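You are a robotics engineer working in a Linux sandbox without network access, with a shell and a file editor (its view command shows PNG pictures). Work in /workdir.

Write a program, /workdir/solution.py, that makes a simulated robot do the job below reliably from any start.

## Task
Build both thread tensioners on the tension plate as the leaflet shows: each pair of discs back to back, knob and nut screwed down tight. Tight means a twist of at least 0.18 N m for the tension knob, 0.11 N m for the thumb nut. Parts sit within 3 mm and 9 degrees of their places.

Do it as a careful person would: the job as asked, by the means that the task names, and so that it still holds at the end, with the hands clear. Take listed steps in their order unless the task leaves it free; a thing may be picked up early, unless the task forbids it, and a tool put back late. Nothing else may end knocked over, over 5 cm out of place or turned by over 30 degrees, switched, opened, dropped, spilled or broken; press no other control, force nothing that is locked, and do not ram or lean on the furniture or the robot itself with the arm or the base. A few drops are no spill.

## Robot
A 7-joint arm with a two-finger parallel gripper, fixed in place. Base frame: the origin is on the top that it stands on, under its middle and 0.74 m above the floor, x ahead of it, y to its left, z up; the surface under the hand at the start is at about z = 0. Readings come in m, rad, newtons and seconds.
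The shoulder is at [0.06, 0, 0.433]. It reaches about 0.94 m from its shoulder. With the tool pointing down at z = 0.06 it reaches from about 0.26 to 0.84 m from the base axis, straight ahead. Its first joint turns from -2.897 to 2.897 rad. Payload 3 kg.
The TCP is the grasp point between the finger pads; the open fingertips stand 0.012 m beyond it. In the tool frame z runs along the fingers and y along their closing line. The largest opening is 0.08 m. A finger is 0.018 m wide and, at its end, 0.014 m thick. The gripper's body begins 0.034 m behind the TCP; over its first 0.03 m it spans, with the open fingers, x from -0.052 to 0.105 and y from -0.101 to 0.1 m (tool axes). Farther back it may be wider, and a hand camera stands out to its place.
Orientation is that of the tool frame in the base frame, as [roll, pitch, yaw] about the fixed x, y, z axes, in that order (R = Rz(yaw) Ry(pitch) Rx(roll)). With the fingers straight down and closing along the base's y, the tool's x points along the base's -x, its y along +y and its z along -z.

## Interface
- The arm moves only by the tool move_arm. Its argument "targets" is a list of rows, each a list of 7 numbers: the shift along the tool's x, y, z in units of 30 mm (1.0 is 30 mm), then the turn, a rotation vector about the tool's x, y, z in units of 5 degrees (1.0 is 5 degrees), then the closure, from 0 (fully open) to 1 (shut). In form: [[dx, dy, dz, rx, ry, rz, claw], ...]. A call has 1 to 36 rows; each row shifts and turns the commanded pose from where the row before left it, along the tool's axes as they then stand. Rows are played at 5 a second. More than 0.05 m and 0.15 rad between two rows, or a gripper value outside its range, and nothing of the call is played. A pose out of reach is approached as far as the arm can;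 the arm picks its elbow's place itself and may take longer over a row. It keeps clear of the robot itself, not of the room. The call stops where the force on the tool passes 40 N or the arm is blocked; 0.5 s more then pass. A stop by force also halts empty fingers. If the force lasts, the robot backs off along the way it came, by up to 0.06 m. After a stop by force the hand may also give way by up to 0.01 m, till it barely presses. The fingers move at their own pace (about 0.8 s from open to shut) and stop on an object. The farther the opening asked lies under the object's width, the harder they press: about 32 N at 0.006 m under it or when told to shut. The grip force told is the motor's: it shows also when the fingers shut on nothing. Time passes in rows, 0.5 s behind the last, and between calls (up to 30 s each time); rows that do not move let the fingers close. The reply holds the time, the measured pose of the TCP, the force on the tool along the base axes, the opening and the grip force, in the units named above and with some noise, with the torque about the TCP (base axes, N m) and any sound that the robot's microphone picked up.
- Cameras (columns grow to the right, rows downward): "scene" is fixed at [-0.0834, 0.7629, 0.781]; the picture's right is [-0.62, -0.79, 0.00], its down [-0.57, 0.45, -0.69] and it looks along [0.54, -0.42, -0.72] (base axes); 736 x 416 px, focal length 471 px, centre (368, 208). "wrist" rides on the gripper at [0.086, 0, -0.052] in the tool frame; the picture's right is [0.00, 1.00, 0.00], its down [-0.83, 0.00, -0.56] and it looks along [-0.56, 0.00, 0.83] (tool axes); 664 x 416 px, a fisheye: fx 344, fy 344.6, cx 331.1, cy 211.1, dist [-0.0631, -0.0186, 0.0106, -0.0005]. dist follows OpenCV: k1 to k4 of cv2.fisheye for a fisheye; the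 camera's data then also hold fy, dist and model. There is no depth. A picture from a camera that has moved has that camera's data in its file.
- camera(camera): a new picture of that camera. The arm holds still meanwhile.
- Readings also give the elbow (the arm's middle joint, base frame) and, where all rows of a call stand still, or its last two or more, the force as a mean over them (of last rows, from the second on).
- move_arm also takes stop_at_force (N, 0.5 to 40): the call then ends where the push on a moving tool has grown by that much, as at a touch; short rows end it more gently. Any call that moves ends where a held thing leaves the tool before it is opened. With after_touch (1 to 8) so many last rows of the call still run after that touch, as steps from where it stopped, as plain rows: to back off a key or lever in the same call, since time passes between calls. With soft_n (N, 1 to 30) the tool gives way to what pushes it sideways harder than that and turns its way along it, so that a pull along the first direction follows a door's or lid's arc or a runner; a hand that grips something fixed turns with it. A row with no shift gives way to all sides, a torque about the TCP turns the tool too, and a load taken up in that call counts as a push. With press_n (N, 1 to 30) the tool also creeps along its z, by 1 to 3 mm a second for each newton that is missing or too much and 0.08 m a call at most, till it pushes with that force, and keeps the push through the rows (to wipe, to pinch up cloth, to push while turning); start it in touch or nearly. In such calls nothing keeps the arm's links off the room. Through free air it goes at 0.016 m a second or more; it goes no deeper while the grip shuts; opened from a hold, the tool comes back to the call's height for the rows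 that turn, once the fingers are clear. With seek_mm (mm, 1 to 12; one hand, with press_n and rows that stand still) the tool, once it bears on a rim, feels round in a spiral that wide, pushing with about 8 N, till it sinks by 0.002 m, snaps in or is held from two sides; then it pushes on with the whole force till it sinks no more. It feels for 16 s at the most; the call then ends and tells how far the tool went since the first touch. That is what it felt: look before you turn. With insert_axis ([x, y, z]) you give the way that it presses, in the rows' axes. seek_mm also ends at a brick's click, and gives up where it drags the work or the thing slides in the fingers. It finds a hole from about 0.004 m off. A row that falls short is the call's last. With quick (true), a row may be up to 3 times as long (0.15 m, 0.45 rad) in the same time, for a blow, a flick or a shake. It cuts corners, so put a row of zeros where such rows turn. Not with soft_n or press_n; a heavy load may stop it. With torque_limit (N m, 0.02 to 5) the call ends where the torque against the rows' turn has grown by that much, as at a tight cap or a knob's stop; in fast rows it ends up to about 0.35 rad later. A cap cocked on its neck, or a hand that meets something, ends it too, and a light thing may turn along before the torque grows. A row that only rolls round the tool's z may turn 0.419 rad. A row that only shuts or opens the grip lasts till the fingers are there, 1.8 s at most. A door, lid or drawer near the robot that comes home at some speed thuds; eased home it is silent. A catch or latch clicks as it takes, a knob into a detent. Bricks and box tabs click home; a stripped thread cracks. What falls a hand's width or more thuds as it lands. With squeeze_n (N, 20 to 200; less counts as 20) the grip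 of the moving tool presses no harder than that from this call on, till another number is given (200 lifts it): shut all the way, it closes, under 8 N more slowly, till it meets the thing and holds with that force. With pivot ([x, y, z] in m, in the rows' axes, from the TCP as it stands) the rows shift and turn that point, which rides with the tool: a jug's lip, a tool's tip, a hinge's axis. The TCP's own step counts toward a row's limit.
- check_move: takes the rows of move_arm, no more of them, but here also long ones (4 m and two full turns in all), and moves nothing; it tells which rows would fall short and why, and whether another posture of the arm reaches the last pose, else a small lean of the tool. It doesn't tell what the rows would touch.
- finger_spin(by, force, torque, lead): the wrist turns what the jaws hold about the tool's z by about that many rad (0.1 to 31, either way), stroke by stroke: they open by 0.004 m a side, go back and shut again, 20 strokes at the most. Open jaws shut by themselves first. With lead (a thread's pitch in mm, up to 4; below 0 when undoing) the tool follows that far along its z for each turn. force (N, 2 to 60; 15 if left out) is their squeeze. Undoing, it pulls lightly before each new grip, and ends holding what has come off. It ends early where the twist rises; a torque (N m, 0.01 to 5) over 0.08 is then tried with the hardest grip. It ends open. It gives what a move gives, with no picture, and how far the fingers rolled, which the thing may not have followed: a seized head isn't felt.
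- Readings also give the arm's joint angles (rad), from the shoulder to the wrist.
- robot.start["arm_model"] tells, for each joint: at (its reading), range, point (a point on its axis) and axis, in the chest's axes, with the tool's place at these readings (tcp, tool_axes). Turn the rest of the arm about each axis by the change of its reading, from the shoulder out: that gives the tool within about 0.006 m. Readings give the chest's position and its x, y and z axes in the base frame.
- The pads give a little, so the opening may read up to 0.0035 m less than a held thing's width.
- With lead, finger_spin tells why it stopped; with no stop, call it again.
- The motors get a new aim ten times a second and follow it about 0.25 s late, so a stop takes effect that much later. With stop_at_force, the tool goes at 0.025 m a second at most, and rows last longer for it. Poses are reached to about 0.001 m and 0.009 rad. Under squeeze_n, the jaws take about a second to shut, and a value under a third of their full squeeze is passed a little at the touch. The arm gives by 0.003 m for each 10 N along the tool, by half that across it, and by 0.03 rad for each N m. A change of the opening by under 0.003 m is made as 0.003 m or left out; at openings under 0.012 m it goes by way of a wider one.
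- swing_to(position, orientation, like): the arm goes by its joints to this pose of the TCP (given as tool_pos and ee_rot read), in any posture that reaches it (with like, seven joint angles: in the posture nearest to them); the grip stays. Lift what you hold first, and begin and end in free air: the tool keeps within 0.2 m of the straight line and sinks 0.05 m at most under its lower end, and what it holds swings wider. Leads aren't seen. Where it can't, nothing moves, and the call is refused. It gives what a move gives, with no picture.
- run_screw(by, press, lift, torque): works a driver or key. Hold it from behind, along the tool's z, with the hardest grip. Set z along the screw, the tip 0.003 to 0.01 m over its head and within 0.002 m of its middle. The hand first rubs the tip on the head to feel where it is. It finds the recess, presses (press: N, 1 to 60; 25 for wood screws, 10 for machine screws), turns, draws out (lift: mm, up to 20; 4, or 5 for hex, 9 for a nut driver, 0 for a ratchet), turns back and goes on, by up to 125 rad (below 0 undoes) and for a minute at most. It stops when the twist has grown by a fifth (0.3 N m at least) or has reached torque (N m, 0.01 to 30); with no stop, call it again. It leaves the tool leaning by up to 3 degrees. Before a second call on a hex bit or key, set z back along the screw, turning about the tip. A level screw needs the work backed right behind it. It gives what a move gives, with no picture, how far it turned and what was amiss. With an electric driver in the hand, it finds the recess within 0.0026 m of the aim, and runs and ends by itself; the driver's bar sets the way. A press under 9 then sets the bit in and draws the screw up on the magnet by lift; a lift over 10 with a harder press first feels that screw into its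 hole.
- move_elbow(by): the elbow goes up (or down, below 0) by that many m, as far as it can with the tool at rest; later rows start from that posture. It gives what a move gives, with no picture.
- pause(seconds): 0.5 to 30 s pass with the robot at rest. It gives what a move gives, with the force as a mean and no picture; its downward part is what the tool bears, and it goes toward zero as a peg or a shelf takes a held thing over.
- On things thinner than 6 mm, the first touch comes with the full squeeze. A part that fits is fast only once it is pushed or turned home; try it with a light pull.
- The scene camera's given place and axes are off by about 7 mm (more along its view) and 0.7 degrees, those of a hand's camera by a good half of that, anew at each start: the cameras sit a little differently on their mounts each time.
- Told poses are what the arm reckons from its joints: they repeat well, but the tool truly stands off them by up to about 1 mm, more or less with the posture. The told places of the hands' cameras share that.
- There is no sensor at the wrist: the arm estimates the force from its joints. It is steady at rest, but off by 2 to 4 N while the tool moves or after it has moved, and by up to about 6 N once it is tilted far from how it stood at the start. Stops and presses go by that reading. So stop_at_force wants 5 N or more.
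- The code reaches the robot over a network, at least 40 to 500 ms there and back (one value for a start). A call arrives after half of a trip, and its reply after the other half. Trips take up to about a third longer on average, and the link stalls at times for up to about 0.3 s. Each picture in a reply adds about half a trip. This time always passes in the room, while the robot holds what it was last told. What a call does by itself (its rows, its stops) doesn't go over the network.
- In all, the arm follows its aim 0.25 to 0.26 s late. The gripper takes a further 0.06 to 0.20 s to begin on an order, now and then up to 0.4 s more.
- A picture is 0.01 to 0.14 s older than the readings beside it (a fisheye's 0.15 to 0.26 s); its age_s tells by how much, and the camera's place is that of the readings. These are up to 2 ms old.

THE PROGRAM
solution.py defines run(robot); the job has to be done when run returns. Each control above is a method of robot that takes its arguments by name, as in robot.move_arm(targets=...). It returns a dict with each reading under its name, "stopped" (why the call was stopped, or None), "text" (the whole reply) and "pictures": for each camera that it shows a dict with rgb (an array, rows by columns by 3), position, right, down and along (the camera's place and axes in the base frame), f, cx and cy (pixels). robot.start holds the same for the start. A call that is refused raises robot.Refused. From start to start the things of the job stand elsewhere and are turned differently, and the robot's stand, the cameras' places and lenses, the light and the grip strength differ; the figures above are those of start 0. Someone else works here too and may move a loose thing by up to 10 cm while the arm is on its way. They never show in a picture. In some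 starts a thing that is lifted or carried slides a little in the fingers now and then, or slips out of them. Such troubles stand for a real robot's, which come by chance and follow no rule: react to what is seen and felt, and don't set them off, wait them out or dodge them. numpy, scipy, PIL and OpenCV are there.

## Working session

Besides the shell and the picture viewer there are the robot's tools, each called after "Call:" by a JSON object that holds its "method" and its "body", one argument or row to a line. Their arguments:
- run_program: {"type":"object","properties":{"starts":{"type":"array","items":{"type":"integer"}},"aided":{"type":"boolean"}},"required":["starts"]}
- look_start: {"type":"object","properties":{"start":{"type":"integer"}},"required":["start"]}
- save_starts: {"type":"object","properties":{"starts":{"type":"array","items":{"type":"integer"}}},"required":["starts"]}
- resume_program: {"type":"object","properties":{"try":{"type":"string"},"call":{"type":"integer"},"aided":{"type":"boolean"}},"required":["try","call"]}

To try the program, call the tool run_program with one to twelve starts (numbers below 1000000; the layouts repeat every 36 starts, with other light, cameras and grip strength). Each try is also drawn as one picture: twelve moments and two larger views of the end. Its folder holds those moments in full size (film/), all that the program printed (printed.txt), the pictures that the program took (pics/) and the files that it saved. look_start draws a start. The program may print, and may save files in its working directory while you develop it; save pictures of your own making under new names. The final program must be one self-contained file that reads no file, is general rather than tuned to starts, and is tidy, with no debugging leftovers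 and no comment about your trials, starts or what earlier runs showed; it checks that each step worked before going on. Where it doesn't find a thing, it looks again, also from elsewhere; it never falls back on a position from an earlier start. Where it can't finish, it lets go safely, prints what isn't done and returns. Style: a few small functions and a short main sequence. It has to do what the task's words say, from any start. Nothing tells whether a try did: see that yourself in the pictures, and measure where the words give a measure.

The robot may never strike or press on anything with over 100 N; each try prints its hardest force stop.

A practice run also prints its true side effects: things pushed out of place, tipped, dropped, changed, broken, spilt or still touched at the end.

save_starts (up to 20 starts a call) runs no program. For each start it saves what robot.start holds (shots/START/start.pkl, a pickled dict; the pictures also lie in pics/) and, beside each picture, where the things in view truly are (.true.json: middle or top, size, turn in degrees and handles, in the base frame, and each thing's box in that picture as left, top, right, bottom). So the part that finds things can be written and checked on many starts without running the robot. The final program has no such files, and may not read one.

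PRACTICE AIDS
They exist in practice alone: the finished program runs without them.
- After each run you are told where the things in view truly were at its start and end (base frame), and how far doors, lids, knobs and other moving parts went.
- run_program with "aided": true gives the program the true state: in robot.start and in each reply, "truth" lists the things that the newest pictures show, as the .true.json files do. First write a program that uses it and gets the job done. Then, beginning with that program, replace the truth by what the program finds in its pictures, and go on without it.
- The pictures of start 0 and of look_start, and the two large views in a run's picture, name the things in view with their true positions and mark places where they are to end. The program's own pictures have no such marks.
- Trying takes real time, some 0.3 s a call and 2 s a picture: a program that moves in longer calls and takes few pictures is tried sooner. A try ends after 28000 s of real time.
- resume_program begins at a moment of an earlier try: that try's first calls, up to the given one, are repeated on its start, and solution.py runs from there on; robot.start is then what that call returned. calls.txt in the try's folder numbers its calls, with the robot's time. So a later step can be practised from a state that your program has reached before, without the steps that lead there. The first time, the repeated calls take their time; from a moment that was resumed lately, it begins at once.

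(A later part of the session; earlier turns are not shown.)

```bash
cd /workdir && ls && cat build.sh && wc -l src/*.py && cat src/a_geom.py src/b_view.py
```

```text
__pycache__
bak
build.sh
dev
pics
runs
shots
solution.py
src
start0
v
#!/bin/bash
# usage: build.sh [extra dev files...]
cd /workdir; cat src/[a-z]_*.py "$@" > solution.py; python3 -m py_compile solution.py && wc -l solution.py
  129 src/a_geom.py
  143 src/b_view.py
  126 src/c_find.py
  166 src/d_parts.py
  291 src/e_arm.py
   91 src/f_setup.py
   86 src/g_stock.py
  351 src/h_hand.py
 1383 total
"""Builds the two thread tensioners on the tension plate in the leaflet's order."""
from collections import namedtuple
from contextlib import suppress
from functools import partial, reduce
from itertools import chain, islice, product

import cv2
import numpy as np
from scipy import ndimage
from scipy.linalg import null_space
from scipy.optimize import least_squares, minimize
from scipy.sparse.csgraph import shortest_path
from scipy.spatial.transform import Rotation

# ---------------------------------------------------------------- the kit and the robot (m, rad)

SHEET_Z, SHEET_HALF = 0.028, np.array([0.0847, 0.0378])
PLINTH_Z, PLINTH_HALF = 0.025, np.array([0.100, 0.048])
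TABS_Z, TABS_HALF = 0.004, np.array([0.122, 0.012])
BOARD_Z, BOARD_HALF = 0.008, np.array([0.100, 0.065])
LEAFLET_HALF, LEAFLET_TOP, LEAFLET_LEAN = 0.21, 0.265, 0.136

BOSS_Z, CHAMFER, GUIDE_TOP = 0.040, 0.0011, [-0.005, 0.026, 0.056]
PEG_SEAT, PEG_TOP, PEG_ROWS = 0.018, 0.024, ([-0.07, 0, 0.07], [-0.035, 0.035])
WOOD_HUE = np.array([0.2, -0.06])

# Lengths along a part's axis count from the middle of its band. The mouths are the ends of its bore.
# A hue is log(red / blue) and log(red * blue / green ** 2); wall tells how well the band's side shows.
Kind = namedtuple("Kind", "name radius band bottom top bore mouths hue wall ribs hub taper either_way pegged",
                  defaults=(1, None, 0, 0, False, False))
STEEL, BRASS, PALE = (0, 0), (1.14, -0.66), (0.05, -0.02)
FELT = Kind("felt washer", 0.0102, 0.005, -0.0025, 0.0025, 0.0047, (-0.0025, 0.0025), (0.85, 0.95), 0.8,
            either_way=True, pegged=True)
LARGE_DOME = Kind("lower large disc", 0.018, 0.003, -0.0015, 0.0045, 0.0047, (0.0025, 0.0045), STEEL, 0.15, pegged=True)
LARGE_DISH = Kind("upper large disc", 0.018, 0.003, -0.0045, 0.0015, 0.0047, (-0.0045, -0.0025), STEEL, 0.15, pegged=True)
SMALL_DOME = LARGE_DOME._replace(name="lower small disc", radius=0.013, bore=0.0037, hue=BRASS)
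SMALL_DISH = LARGE_DISH._replace(name="upper small disc", radius=0.013, bore=0.0037, hue=BRASS)
COLLAR = Kind("pressure collar", 0.0102, 0.010, -0.005, 0.005, 0.0047, (-0.005, 0.005), (-0.05, 0.03), 0.6,
              either_way=True, pegged=True)
LARGE_SPRING = Kind("large spring", 0.007, 0.015, -0.0075, 0.0075, 0.0053, (-0.0075, 0.0075), STEEL,
                    ribs="around", either_way=True)
SMALL_SPRING = Kind("small spring", 0.0055, 0.024, -0.012, 0.012, 0.004, (-0.012, 0.012), STEEL,
                    ribs="around", either_way=True)
RING = Kind("scale ring", 0.0168, 0.009, -0.0045, 0.0075, 0.0047, (-0.0045, 0.0075), PALE, 0.6, "along")
KNOB = Kind("tension knob", 0.015, 0.0136, -0.0144, 0.0076, 0.0045, (-0.0144,), (-0.06, -0.16), 0.9, "along", 0.009, 0.0012)
NUT = Kind("thumb nut", 0.0117, 0.010, -0.0127, 0.0053, 0.0035, (-0.0127,), PALE, 0.3, "along", 0.006)

# A post's lead is its thread's pitch in mm; its torque (N m) lies well above what the task calls tight.
Post = namedtuple("Post", "name along radius top boss_radius lead torque stack")
MAIN = Post("MAIN", 0.035, 0.0039, 0.0912, 0.0102, 1.25, 0.3,
            (FELT, LARGE_DOME, LARGE_DISH, COLLAR, LARGE_SPRING, RING, KNOB))
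PRE = Post("PRE", -0.045, 0.0029, 0.0742, 0.0072, 1.0, 0.18, (SMALL_DOME, SMALL_DISH, SMALL_SPRING, NUT))
KINDS = MAIN.stack + PRE.stack

UP = np.array([0.0, 0.0, 1.0])
SHOULDER = np.array([0.06, 0.0, 0.433])
UPPER_ARM, FOREARM, HAND = np.array([[0.0825, 0, 0.316], [-0.0825, 0, 0.384], [-0.088, 0, 0.207]])
JOINTS_LOW = np.array([-2.8, -1.68, -2.8, 0.65, -2.8, -0.53, -3.58])
JOINTS_HIGH = np.array([2.8, 1.68, 2.8, 2.98, 2.8, 3.05, 2.01])
WRIST_SWINGS = np.array([0, *np.outer([0.15, 0.35, 0.6, 0.9, 1.3, 1.8, 2.3], [1, -1]).flat])
FOREARM_BALLS = np.array([[0, 0, 0, 0.065], [0, 0.075, 0, 0.07], [0, 0.085, -0.07, 0.055],
                          [0, 0.065, -0.14, 0.055], [0, 0.015, -0.22, 0.075], [0.08, 0, -0.38, 0.12]])
FINGERS_DOWN = np.diag([-1.0, 1.0, -1.0])
CAMERA_PLACE = np.array([0.0864, 0.0, -0.0519])
CAMERA_AXES = np.array([[0, 1, 0], [-0.8267, 0, -0.5626], [-0.5626, 0, 0.8267]]).T
OPEN = 0.08
PAD_HALF, PAD_THICK, PAD_START, PAD_END = 0.0085, 0.0093, -0.0057, 0.0096

FAIR, SURE = 0.31, 0.44     # scores of a possible and of a certain match
HOVER, LEEWAY, CLEAR, TRIES = 0.037, 0.008, 0.0008, 8
HEADINGS = np.radians(np.arange(-180, 180, 15))
GRIP_PITCHES = np.radians([-105, -90, -75, -60, -45, -40, -36, -20, -10, 0, 10, 20, 30, 37, 44, 50, 70, 90, 105, 120])
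FEELERS = 0.0013 * np.array([[0, 0, 0], [1, 0, 0], [-1, 0, 0], [0.5, 0.9, 0], [-0.5, 0.9, 0], [-0.5, -0.9, 0],
                             [0.5, -0.9, 0], [2, 0, 0], [-2, 0, 0], [3, 0, 0], [-3, 0, 0]])


class Trouble(Exception):
    """A step did not work."""


# ---------------------------------------------------------------- geometry
# A pose is [x, y, z, heading, pitch, roll]. The hand camera looks along the heading, and a
# positive pitch raises it. A footing is [x, y, yaw] on the table.

def unit(v):
    return v / (np.linalg.norm(v, axis=-1, keepdims=True) + 1e-12)


def apart(a, b):
    return np.linalg.norm(a[..., :2] - b[..., :2], axis=-1)


def heading_of(v):
    return np.arctan2(v[1], v[0])


def axes_of(pose):
    return Rotation.from_euler("ZYX", np.asarray(pose)[..., 3:]).as_matrix() @ FINGERS_DOWN


def pose_from(place, axes):
    return np.r_[place, Rotation.from_matrix(axes @ FINGERS_DOWN).as_euler("ZYX")]


def shifted(pose, shift):
    return pose + np.r_[shift, 0, 0, 0]


def to_world(footing, points):
    return Rotation.from_euler("z", footing[2]).apply(points) + [footing[0], footing[1], 0]


def to_local(footing, points):
    return (points - [footing[0], footing[1], 0]) @ Rotation.from_euler("z", footing[2]).as_matrix()


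def box_distance(points, low, high):
    out = np.maximum(low - points, points - high)
    return np.linalg.norm(np.maximum(out, 0), axis=-1) + np.minimum(out.max(-1), 0)


def from_slab(footing, half, top, points):
    return box_distance(to_local(footing, points), [*-half, -1], [*half, top])


def lattice(*ranges):
    return np.stack(np.meshgrid(*ranges, indexing="ij"), -1).reshape(-1, len(ranges))


# ---------------------------------------------------------------- pictures

class View:
    """A picture with its camera. A hand picture also has the tool's pose and opening."""

    def __init__(self, picture, pose=None, width=OPEN, mount=np.zeros(6)):
        self.lens, self.pose, self.width, self.edges = picture, pose, width, None
        rgb = cv2.GaussianBlur(picture["rgb"].astype(np.float32), (0, 0), 0.7)
        r, g, b = np.moveaxis(np.log(rgb + 12), -1, 0)
        self.tint = np.dstack([(r + g + b) / 3, r - b, r - 2 * g + b])
        self.rgb = rgb * (128 / max(np.median(rgb[40:280, 130:530]), 20))
        if pose is None:
            self.place = np.asarray(picture["position"])
            self.axes = np.c_[picture["right"], picture["down"], picture["along"]]
        else:
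            self.tool = axes_of(pose)
            self.remount(mount)

    def remount(self, mount):
        """Puts the hand camera off its nominal place by a shift and a small turn."""
        self.place = self.pose[:3] + self.tool @ (CAMERA_PLACE + mount[:3])
        self.axes = self.tool @ CAMERA_AXES @ Rotation.from_rotvec(mount[3:]).as_matrix()
        return self

    def pixels(self, points):
        c, lens = (points - self.place) @ self.axes, self.lens
        off = np.hypot(c[..., 0], c[..., 1]) + 1e-12
        angle = np.minimum(np.arctan2(off, c[..., 2]), 1.5)
        if "dist" in lens:
            bend = angle * np.polyval([*lens["dist"][::-1], 1], angle ** 2) / off
        else:
            bend = np.tan(angle) / off
        focal = [lens["f"], lens.get("fy", lens["f"])]
        return c[..., :2] * bend[..., None] * focal + [lens["cx"], lens["cy"]]

    def shows(self, points):
        """Whether points lie in the picture and are not behind the hand."""
        uv = self.pixels(points)
        inside = ((uv > 4) & (uv < np.array(self.rgb.shape[1::-1]) - 5)).all(-1)
        if self.pose is None:
            return inside
        inside &= np.linalg.norm(uv - [self.lens["cx"], self.lens["cy"]], axis=-1) < 0.95 * self.lens["f"]
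        eye = (self.place - self.pose[:3]) @ self.tool
        rays = (points - self.place) @ self.tool + 1e-9
        half = self.width / 2
        boxes = [([-0.03, -0.105, -0.1], [0.03, 0.105, -0.030])]
        for s in (-1, 1):
            boxes.append(([-0.0095, s * (half - 0.001), -0.011], [0.0095, s * (half + 0.016), 0.0105]))
            boxes.append(([-0.012, s * (half + 0.004), -0.04], [0.012, s * (half + 0.029), -0.005]))
        for a, b in boxes:
            near, far = (a - eye) / rays, (b - eye) / rays
            enter, leave = np.minimum(near, far).max(-1), np.maximum(near, far).min(-1)
            inside &= (enter > leave) | (enter > 1) | (leave < 0)
        return inside


def sample(image, uv):
    """The image's values at pixel places of any shape."""
    flat = uv.reshape(-1, 2).astype(np.float32)
    block = np.pad(flat, ((0, -len(flat) % 1024), (0, 0))).reshape(-1, 1024, 2)
    values = cv2.remap(image, block, None, cv2.INTER_LINEAR, borderMode=cv2.BORDER_REPLICATE)
    return values.reshape(-1, *image.shape[2:])[:len(flat)].reshape(uv.shape[:-1] + image.shape[2:])


# An outline is an array of rows [point, direction] along the edges that a thing shows.

def line(a, b, count):
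    a, b = np.asarray(a, float), np.asarray(b, float)
    steps = np.linspace(0, 1, count + 2)[1:-1, None]
    return np.c_[a + steps * (b - a), np.tile(unit(b - a), (count, 1))]


def arc(centre, u, v, angles):
    cos, sin = np.cos(angles)[:, None], np.sin(angles)[:, None]
    return np.c_[centre + cos * u + sin * v, unit(cos * v - sin * u)]


def cylinder(eye, foot, head, radius, count=12, taper=0):
    """The two flanks, the front of the far rim, and the back and the front of the near rim."""
    far, near = radius, radius - taper
    if (eye - (foot + head) / 2) @ (head - foot) < 0:
        foot, head, far, near = head, foot, near, far
    axis = unit(head - foot)
    out = eye - head - (eye - head) @ axis * axis
    u = unit(out)
    v = np.cross(axis, u)
    span = np.arccos(min(radius / np.linalg.norm(out), 0.99))
    front = np.linspace(-span, span, count + 2)[1:-1]
    back = np.linspace(span, 2 * np.pi - span, count + 2)[1:-1]
    rows = int(np.clip(count * np.linalg.norm(head - foot) / radius / 3, 1, count))
    flanks = [line(foot + far * side, head + near * side, rows)
              for side in (np.cos(span) * u + s * np.sin(span) * v for s in (-1, 1))]
    return [np.vstack(flanks), arc(foot, far * u, far * v, front),
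            arc(head, near * u, near * v, back), arc(head, near * u, near * v, front)]


def drawn(view, outline):
    """An outline's pixels and its normals in the picture."""
    uv = view.pixels(outline[:, :3])
    along = unit(view.pixels(outline[:, :3] + 1e-4 * outline[:, 3:]) - uv)
    return uv, along[:, ::-1] * [-1, 1]


def nearest_edges(view, outline, reach):
    """The strongest edge within reach pixels of each outline point: place, normal and weight."""
    uv, normal = drawn(view, outline)
    steps = np.arange(-reach - 1, reach + 1.01, 0.5)
    across = uv[:, None] + normal[:, None] * steps[:, None]
    along = normal[:, None, ::-1] * [-1, 1]
    profile = np.mean([sample(view.rgb, across + k * along) for k in (-1.5, 0, 1.5)], 0)
    slope = np.linalg.norm(profile[:, 2:] - profile[:, :-2], axis=2)
    i, j = np.arange(len(uv)), slope[:, 1:-1].argmax(1) + 1
    before, peak, after = slope[i, j - 1], slope[i, j], slope[i, j + 1]
    offset = steps[j + 1] + 0.25 * np.clip((after - before) / (2 * peak - before - after + 1e-6), -1, 1)
    weight = np.minimum(peak / 10, 1) * (peak >= np.maximum(before, after))
    return uv + normal * offset[:, None], normal, weight


def fit_edges(views, model, guess, spread, reaches):
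    """Fits the numbers behind model(view, numbers) -> (outline, weights) to the pictures' edges.

    The guess counts as a measurement with the given spread. Also gives the share of edges met.
    """
    numbers = guess = np.array(guess, float)

    def misses(x):
        gaps = [((view.pixels(outline[:, :3]) - uv) * normal).sum(1) * weight
                for view, (uv, normal, weight) in zip(views, edges) for outline in [model(view, x)[0]]]
        return np.concatenate([*gaps, (x - guess) / spread])

    for reach in reaches:
        edges, wanted = [], 1e-6
        for view in views:
            outline, weight = model(view, numbers)
            uv, normal, strength = nearest_edges(view, outline, reach)
            edges.append((uv, normal, strength * weight))
            wanted += np.sum(weight)
        fit = least_squares(misses, numbers, loss="cauchy", f_scale=reach / 3, x_scale=spread, max_nfev=8)
        numbers = fit.x
    weights = np.concatenate([e[2] for e in edges])
    return numbers, weights @ (abs(fit.fun[:len(weights)]) < 1.2 * weights) / wanted
```

```bash
cd /workdir && cat src/e_arm.py src/g_stock.py
```

```text
# ---------------------------------------------------------------- the room around the arm

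def link_frames(joints):
    """The places and axes of the forearm's end and of the tool, for rows of joint angles."""
    upper = Rotation.from_euler("ZYZ", joints[:, :3])
    fore = upper * Rotation.from_euler("Y", joints[:, 3:4])
    wrist = fore * Rotation.from_euler("Z", joints[:, 4:5])
    knuckle = wrist * Rotation.from_euler("Y", joints[:, 5:6])
    tool = knuckle * Rotation.from_euler("Z", joints[:, 6:])
    place = SHOULDER + upper.apply(UPPER_ARM) + fore.apply(FOREARM)
    return (place, wrist.as_matrix()), (place + knuckle.apply(HAND), tool.as_matrix())


def postures(poses):
    """Elbow-up joint angles for each pose, with the wrist swung to many sides; nan if out of range."""
    swing = np.tile(WRIST_SWINGS, len(poses))[:, None]
    poses = np.repeat(poses, len(WRIST_SWINGS), 0)
    tool = axes_of(poses)
    z, out = tool[:, :, 2], poses[:, :3] - SHOULDER
    x = unit(np.cross(np.cross(UP, out - HAND[2] * z), z))
    x = np.cos(swing) * x + np.sin(swing) * np.cross(z, x)
    knuckle = Rotation.from_matrix(np.stack([x, np.cross(z, x), z], -1))
    wx, wy, wz = (knuckle.inv().apply(out) - HAND).T
    a, b = np.linalg.norm([UPPER_ARM, FOREARM], axis=1)
    side = np.sign(np.cos(swing[:, 0]))
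    with np.errstate(invalid="ignore"):
        q4 = np.arccos((wx ** 2 + wy ** 2 + wz ** 2 - a * a - b * b) / (2 * a * b))
        q4 += np.arcsin(UPPER_ARM[0] / a) - np.arcsin(FOREARM[0] / b)
        along = FOREARM[2] + UPPER_ARM[0] * np.sin(q4) + UPPER_ARM[2] * np.cos(q4)
        q6 = -np.arctan2(wx, wz) - side * np.arccos(along / np.hypot(wx, wz))
    q5 = np.arctan2(wy, -wx * np.cos(q6) - wz * np.sin(q6))
    q7 = np.arctan2(-(tool[:, :, 1] * x).sum(1), (tool[:, :, 0] * x).sum(1))
    upper = (knuckle * Rotation.from_euler("YZY", -np.nan_to_num(np.c_[q6, q5, q4], nan=1))).as_matrix()
    lean = np.sign(-upper[:, 2, 0])
    joints = np.c_[np.arctan2(lean * upper[:, 1, 2], lean * upper[:, 0, 2]), lean * np.arccos(upper[:, 2, 2]),
                   np.arctan2(lean * upper[:, 2, 1], -lean * upper[:, 2, 0]), q4, q5, q6, q7]
    joints = JOINTS_LOW + (joints - JOINTS_LOW) % (2 * np.pi)
    joints[~(joints < JOINTS_HIGH).all(1)] = np.nan
    return joints.reshape(-1, len(WRIST_SWINGS), 7)


def hand_balls(opening):
    """Balls [x, y, z, radius] in the tool's axes that stand for the fingers, hand and cameras."""
    half = opening / 2
    finger = np.vstack([lattice([-0.0092, 0, 0.0092], half + np.array([0, 0.007, 0.014]), [0.012, 0.002, -0.008], [0]),
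                        [0, half + 0.016, -0.026, 0.012]])
    return np.vstack([finger, finger * [1, -1, 1, 1],
                      lattice([-0.009, 0.009], np.linspace(-0.09, 0.09, 13), [-0.047], [0.013]),
                      lattice([0], np.linspace(-0.078, 0.078, 7), [-0.078], [0.028]),
                      lattice([-0.046], [-0.018, 0, 0.018], [-0.05, -0.07, -0.09], [0.008]),
                      [[-0.032, 0, -0.062, 0.02], [0.095, 0, -0.063, 0.027], [0.06, 0, -0.085, 0.02]],
                      [[0, 0, -0.13, 0.052], [-0.065, 0, -0.125, 0.035], [0, 0, -0.18, 0.06], [0, 0, -0.24, 0.06]]])


def bulk(part):
    """Upright cylinders [x, y, top, radius] that enclose a part."""
    kind, top = part.kind, part.centre[2] + reach_down(part.kind, -part.axis)
    return [[*(part.centre + along * part.axis)[:2], top, kind.radius + 0.001]
            for along in ((0.7 * kind.bottom, 0, 0.7 * kind.top) if part.axis[2] < 0.999 else (0,))]


class Room:
    """What is known to stand on the table."""

    def __init__(self):
        self.plate = self.leaflet = None
        self.rise, self.boards = 0, []
        self.loose, self.mounted, self.last_seen = {}, {}, {}

    def tip(self, post):
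        return to_world(self.plate, [post.along, 0, post.top + self.rise])

    def slabs(self):
        """The plate with its tabs and the peg boards, as (footing, half sizes, top)."""
        plate = [(SHEET_HALF, SHEET_Z), (PLINTH_HALF, PLINTH_Z), (TABS_HALF, TABS_Z)] * (self.plate is not None)
        return [(self.plate, *slab) for slab in plate] + [(board, BOARD_HALF + 0.0015, BOARD_Z) for board in self.boards]

    def floor(self, points):
        """The height of the surface under points."""
        return np.max([top * (from_slab(footing, half, 1, points) < 0) for footing, half, top in self.slabs()], 0)

    def from_tall(self, points, underside=0.07):
        """The distance from the robot's stand and from the leaflet."""
        stand = box_distance(points, [-0.21, -0.135, underside], [0.145, 0.213, 0.1])
        column = np.maximum(np.linalg.norm(points[..., :2] - [0.04, 0], axis=-1) - 0.09, points[..., 2] - 0.3)
        if self.leaflet is None:
            return np.minimum(column, points[..., 2] - LEAFLET_TOP)
        local = to_local(self.leaflet, points)
        leaflet = np.maximum(box_distance(local, [-LEAFLET_HALF, 0, -1], [LEAFLET_HALF, 0.2, LEAFLET_TOP]),
                             local @ unit(np.array([0, -LEAFLET_TOP, LEAFLET_LEAN])))
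        return np.minimum.reduce([stand, column, leaflet - 0.008])

    def from_floor(self, points):
        return np.minimum.reduce([points[..., 2]] + [from_slab(*slab, points) for slab in self.slabs()])

    def uprights(self):
        """Cylinders [x, y, top, radius] for the thread guide and the posts with all that is on them."""
        rows = [[*to_world(self.plate, GUIDE_TOP), 0.006]] + [bulk(part) for part in self.mounted.values()]
        for post in (MAIN, PRE):
            rows += [[*self.tip(post), post.radius - 0.001], [*self.tip(post)[:2], BOSS_Z, post.boss_radius]]
        return np.vstack(rows)

    def from_things(self, points):
        """The distance from the parts, pegs, posts and the thread guide."""
        if self.plate is None:
            return points[..., 2]
        things = [self.uprights()] + [bulk(part) for part in self.loose.values()]
        things += [[*peg, 0.006] for board in self.boards for peg in to_world(board, lattice(*PEG_ROWS, [PEG_TOP]))]
        distance = np.full(points.shape[:-1], 1.0)
        low = points[..., 2] < 0.16
        px, py, pz = points[low].T
        distance[low] = reduce(np.minimum, (np.maximum(np.sqrt((px - x) ** 2 + (py - y) ** 2) - radius, pz - top)
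                                            for x, y, top, radius in np.vstack(things)))
        return distance

    def clearance(self, places, axes, balls):
        """For each placing of the balls, their least gap to what is known here."""
        points = places[:, None] + balls[:, :3] @ axes.swapaxes(1, 2)
        distance = np.minimum.reduce([self.from_tall(points), self.from_floor(points), self.from_things(points)])
        return (distance - balls[:, 3]).min(1)

    def in_sight(self, eyes, points):
        """Whether the stand, the leaflet and the plate with its posts leave the lines of sight free."""
        free, rays = True, eyes - points
        for share in np.linspace(0.15, 0.9, 11) ** 2:
            way = points + share * rays
            free = free & (self.from_tall(way, 0) > 0.002) & (from_slab(self.plate, PLINTH_HALF, PLINTH_Z, way) > 0)
        (px, py, pz), (dx, dy, dz) = np.moveaxis(points, -1, 0), np.moveaxis(rays + 1e-9, -1, 0)
        for x, y, top, radius in self.uprights():
            share = np.clip(((x - px) * dx + (y - py) * dy) / (dx * dx + dy * dy), 0, np.maximum((top - pz) / dz, 0))
            free &= np.hypot(px + share * dx - x, py + share * dy - y) > radius + 0.002
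        return free


# ---------------------------------------------------------------- moving

def refuges(joints):
    """Postures back along the tool and above it, some of them upright and in the middle of the arm's reach."""
    (place,), (axes,) = link_frames(joints[None])[1]
    pose, out = pose_from(place, axes), place[:2] - SHOULDER[:2]
    middle = SHOULDER[:2] + unit(out) * np.clip(np.linalg.norm(out), 0.34, 0.66)
    poses = [shifted(pose, -0.08 * axes[:, 2]), shifted(pose, 0.07 * np.r_[unit(middle - place[:2]), 1])]
    for height in np.unique(np.maximum([0.14, 0.22, 0.34], place[2])):
        poses += [np.r_[place[:2], height, pose[3:]], np.r_[middle, height, pose[3], 0, 0]]
    return [choices[np.nanargmin(abs(choices - joints).sum(1))]
            for choices in postures(np.array(poses)) if not np.isnan(choices).all()]


class Arm:
    """The robot's controls in poses, kept clear of the room."""

    def __init__(self, robot):
        self.robot, self.state, self.room = robot, robot.start, Room()
        self.opening, self.hold, self.way = OPEN, None, None
        self.mount, self.white = np.zeros(6), np.zeros(2)

    @property
    def pose(self):
        return pose_from(self.state["tool_pos"], Rotation.from_euler("xyz", self.state["ee_rot"]).as_matrix())

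    @property
    def joints(self):
        return np.array(self.state["joint angles"])

    def rows(self, by, step=0.04, rest=0):
        count, claw = int(np.linalg.norm(by) / step) + 1, 1 - self.opening / OPEN
        row = np.r_[by @ axes_of(self.pose) / count / 0.03, 0, 0, 0, claw].tolist()
        return [row] * count + [[0] * 6 + row[6:]] * rest

    def can_shift(self, by):
        return "would fall short" not in self.robot.check_move(targets=self.rows(by, 0.015))

    def shift(self, by, step=0.02, rest=0, touch=None):
        """Moves the tool in a straight line. With touch (N), tells whether that push ended the move."""
        options = {"stop_at_force": touch} if touch else {}
        self.state = self.robot.move_arm(targets=self.rows(by, step, rest), **options)
        if self.state["stopped"] and not touch:
            raise Trouble(self.state["stopped"])
        return bool(self.state["stopped"])

    def settle(self, place, within=0.0003):
        """Takes out what is left of the error in the tool's place."""
        for _ in range(5):
            error = place - self.pose[:3]
            if np.linalg.norm(error * [1, 1, 0.4]) < within:
                break
            self.shift(error)

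    def jaws(self, opening):
        """Sets the opening (0 shuts) and gives the width reached."""
        self.opening = min(opening, OPEN)
        self.shift(np.zeros(3), rest=1)
        return self.state["width"]

    def gaps(self, joints):
        """For each posture, the least gap between the hand or forearm and the room."""
        wrist, tool = link_frames(joints)
        balls = hand_balls(self.state["width"])
        if self.hold:
            balls = np.vstack([balls, [*self.hold.centre, max(self.hold.kind.radius, -self.hold.kind.bottom)]])
        return np.minimum(self.room.clearance(*wrist, FOREARM_BALLS), self.room.clearance(*tool, balls))

    def ranked(self, poses, costs, gap, balls):
        """The poses that are in reach and leave the gap, as (index, joints), the cheapest first."""
        gaps = self.room.clearance(poses[:, :3], axes_of(poses), balls)
        free, costs = np.flatnonzero(gaps > gap), costs + 0.001 / np.maximum(gaps - min(gap - CLEAR, 0), CLEAR)
        if not len(free):
            return []
        joints = postures(poses[free])
        good = ~np.isnan(joints[..., 0])
        strain = np.full(good.shape, np.inf)
        if good.any():
            q = joints[good]
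            slack = np.minimum(q - JOINTS_LOW, JOINTS_HIGH - q).min(1)
            room = self.room.clearance(*link_frames(q)[0], FOREARM_BALLS)
            strain[good] = (0.3 * abs(q[:, 2]) + 0.15 * q[:, 4] ** 2 + 0.04 * abs(q - self.joints).max(1)
                            + 2 * np.maximum(0.15 - slack, 0) + 10 * np.maximum(0.03 - room, 0)
                            + np.where(room > 0.005, 0, np.inf))
        total = costs[free] + strain.min(1)
        return [(free[i], joints[i, strain[i].argmin()]) for i in np.argsort(total) if np.isfinite(total[i])]

    def swing_time(self, start, end, margin):
        """A measure of how long the swing between two postures takes; inf if it is not clear."""
        path = np.linspace(start, end, int(abs(end - start) @ [25, 25, 15, 15, 8, 8, 6]) + 3)
        places = link_frames(path)[1][0]
        stray = np.linalg.norm(places - np.linspace(places[0], places[-1], len(path)), axis=1).max()
        sag = places[[0, -1], 2].min() - places[:, 2].min()
        clear = stray < 0.17 and sag < 0.035 and self.gaps(path).min() > margin
        return 1 + abs(end - start).max() if clear else np.inf

    def swing(self, joints):
        """Swings to a posture, or shifts there if the robot will not swing; tells whether it could."""
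        (place,), (axes,) = link_frames(joints[None])[1]
        try:
            self.state = self.robot.swing_to(position=place.tolist(), like=joints.tolist(),
                                             orientation=Rotation.from_matrix(axes).as_euler("xyz").tolist())
        except self.robot.Refused:
            if abs(axes - axes_of(self.pose)).max() > 0.02 or not self.can_shift(place - self.pose[:3]):
                return False
            self.shift(place - self.pose[:3], 0.015)
        if self.state["stopped"]:
            raise Trouble(self.state["stopped"])
        return True

    def go(self, goal):
        """Goes to a posture clear of the room, by a detour if need be; tells whether there was a way."""
        stops, at = [self.joints, goal], 0
        now, then = self.gaps(np.array(stops))
        margin = min(0.015, now - 0.003, max(then - 0.003, 0))
        if np.isfinite(self.swing_time(*stops, margin)) and self.swing(goal):
            return True
        stops += refuges(self.joints) + refuges(goal)
        times = np.array([[self.swing_time(a, b, margin) if i < j else np.inf for j, b in enumerate(stops)]
                          for i, a in enumerate(stops)])
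        while at != 1:
            onward = shortest_path(times, directed=False, indices=1, return_predecessors=True)[1][at]
            if onward < 0:
                return False
            if self.swing(stops[onward]):
                at = onward
            else:
                times[at, onward] = times[onward, at] = np.inf
        return True

    def picture(self):
        self.state = self.robot.pause(seconds=0.5)
        picture = self.robot.camera(camera="wrist")["pictures"]["wrist"]
        return View(picture, self.pose, self.state["width"], self.mount)

    def look_at(self, point, distance, headings=None, elevation=1.3):
        """A picture of the point from about that distance and elevation, near one of the headings."""
        if self.opening < OPEN:
            self.jaws(OPEN)
        heading, pitch, aside, scale = lattice(HEADINGS, [0, 0.3, 0.6], [-0.3, 0, 0.15], [1, 1.25, 1.6]).T
        poses = np.c_[np.zeros((len(pitch), 3)), heading, pitch, 0 * pitch]
        axes = axes_of(poses)
        rays = np.einsum("nij,nj->ni", axes @ CAMERA_AXES, np.c_[0 * aside, np.sin(aside), np.cos(aside)])
        eyes = point - rays * distance * scale[:, None]
        poses[:, :3] = eyes - axes @ CAMERA_PLACE
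        costs = abs(np.arcsin(-rays[:, 2]) - elevation) + 0.5 * abs(aside) + 0.3 * pitch + scale
        if headings is not None:
            costs += 0.7 * np.arccos(np.cos(heading[:, None] - headings).max(1))
        if self.room.leaflet is not None:
            around = lattice([-0.008, 0.008], [-0.008, 0.008], [-0.008]) + point
            costs += 3 * np.mean(~self.room.in_sight(eyes[:, None], around), 1) + 3 * ~self.room.in_sight(eyes, point)
        for _, joints in self.ranked(poses, costs, 0.018, hand_balls(OPEN))[:12]:
            if self.go(joints):
                return self.picture()
        raise Trouble("there is no clear way to look there")


# ---------------------------------------------------------------- keeping track of the parts

def strangeness(views, room, grid):
    """How much the colour at each place of a grid differs from that around it, long edges left out."""
    total = 1e-9
    for view in views:
        seen = well_seen(view, room, grid)
        tint = (sample(view.tint, view.pixels(grid)) - [4, 0, 0]) * [30, 100, 100]
        tint = np.clip(tint + 110, 0, 255).astype(np.uint8)
        weight = seen / np.linalg.norm(view.place - grid, axis=-1) ** 6
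        total += np.dstack([tint - cv2.medianBlur(tint, 31).astype(float), seen]) * weight[..., None]
    off = cv2.GaussianBlur(total[..., :3] / total[..., 3:], (0, 0), 1.5)
    off[..., 1] -= np.clip(off[..., 1], 0, 40)
    strength = np.linalg.norm(off, axis=-1).astype(np.float32)
    strokes = [cv2.line(np.zeros((31, 31), np.uint8), (k, 0), (30 - k, 30), 1) for k in range(0, 31, 3)]
    return strength - np.max([cv2.morphologyEx(strength, cv2.MORPH_OPEN, np.ascontiguousarray(kernel))
                              for stroke in strokes for kernel in (stroke, stroke.T)], 0)


def strange_spots(views, room):
    """Spots where a part may lie, the most striking first."""
    grid = floor_grid(room.plate, 0.56, 0.002, 0.012)[:, 110:-110]
    plinth = from_slab(room.plate, PLINTH_HALF, 1, grid)
    for board in room.boards:
        grid[from_slab(board, BOARD_HALF, 1, grid) < 0, 2] = PEG_SEAT
    grid[plinth < 0, 2] = SHEET_Z + 0.004
    cluttered = (plinth < 0.003) | (from_slab(room.plate, TABS_HALF, 1, grid) < 0.003) | (room.from_tall(grid) < 0.008)
    strength = strangeness(views, room, grid) * np.where(cluttered, 0.3, 1) * (apart(grid, SHOULDER) < 0.92)
    return grid[strength > 4][np.argsort(-strength[strength > 4])]


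def inspect(arm, spot, kinds, pairs):
    """What lies at a spot, judged from a pair of close pictures, and from more if it lies oddly."""
    def shown(view):
        around = spot + lattice([-0.02, 0.02], [-0.02, 0.02], [0])
        return view.shows(around).all() and arm.room.in_sight(view.place, around).all()

    views = next((pair for at, pair in pairs if apart(at, spot) < 0.045 and all(map(shown, pair))
                  or apart(at, spot) < 0.02), None)
    if views is None:
        first = arm.look_at(spot, 0.14, elevation=1.2)
        views = [first, arm.look_at(spot, 0.14, first.pose[3] + np.array([1.5, -1.5]), 0.95)]
        pairs.append((spot, views))
    part = identify(views, arm.white, kinds, spot, arm.room)
    if part.score > FAIR and (part.axis[2] < 0.999 or part.score < SURE):
        ends = heading_of(part.axis) + np.array([[0.4], [0.4 + np.pi]])
        views = views + [arm.look_at(part.centre, 0.13, heading, 0.85) for heading in ends]
        part = identify(views, arm.white, kinds, part.centre, arm.room)
    return part._replace(views=views)


def sift(arm, spots, wanted, patience):
    """Inspects the spots in turn, until the wanted kinds are found or so many spots have shown nothing sure."""
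    room, pairs = arm.room, []
    while patience:
        sure = [part for part in room.loose.values() if part.score > SURE] + list(room.mounted.values())
        for part in sure:
            spots = spots[apart(spots, part.centre) > part.kind.radius + 0.009]
        kinds = [kind for kind in KINDS if all(kind is not part.kind for part in sure)]
        if not len(spots) or not set(wanted) & set(kinds):
            return
        patience -= 1
        with suppress(Trouble):
            part = inspect(arm, spots[0], kinds, pairs)
            rivals = [other for other in room.loose.values() if other.kind is part.kind
                      or apart(other.centre, part.centre) < 0.8 * max(other.kind.radius, part.kind.radius)]
            if part.score > max([FAIR] + [other.score for other in rivals]):
                for other in rivals:
                    del room.loose[other.kind]
                room.loose[part.kind] = part
                patience += part.score > SURE
        spots = spots[apart(spots, spots[0]) > 0.015]


def search(arm, wanted):
    """Looks for the wanted kinds where they were last seen, then surveys the table ever more patiently."""
    room = arm.room
    sift(arm, np.reshape([room.last_seen[kind] for kind in wanted if kind in room.last_seen], (-1, 3)), wanted, 1)
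    for patience in (5, 10, 25):
        if all(kind in room.loose for kind in wanted):
            return
        views = overview(arm)
        room.boards = find_boards(views, room.plate)
        sift(arm, strange_spots(views, room), wanted, patience)
```

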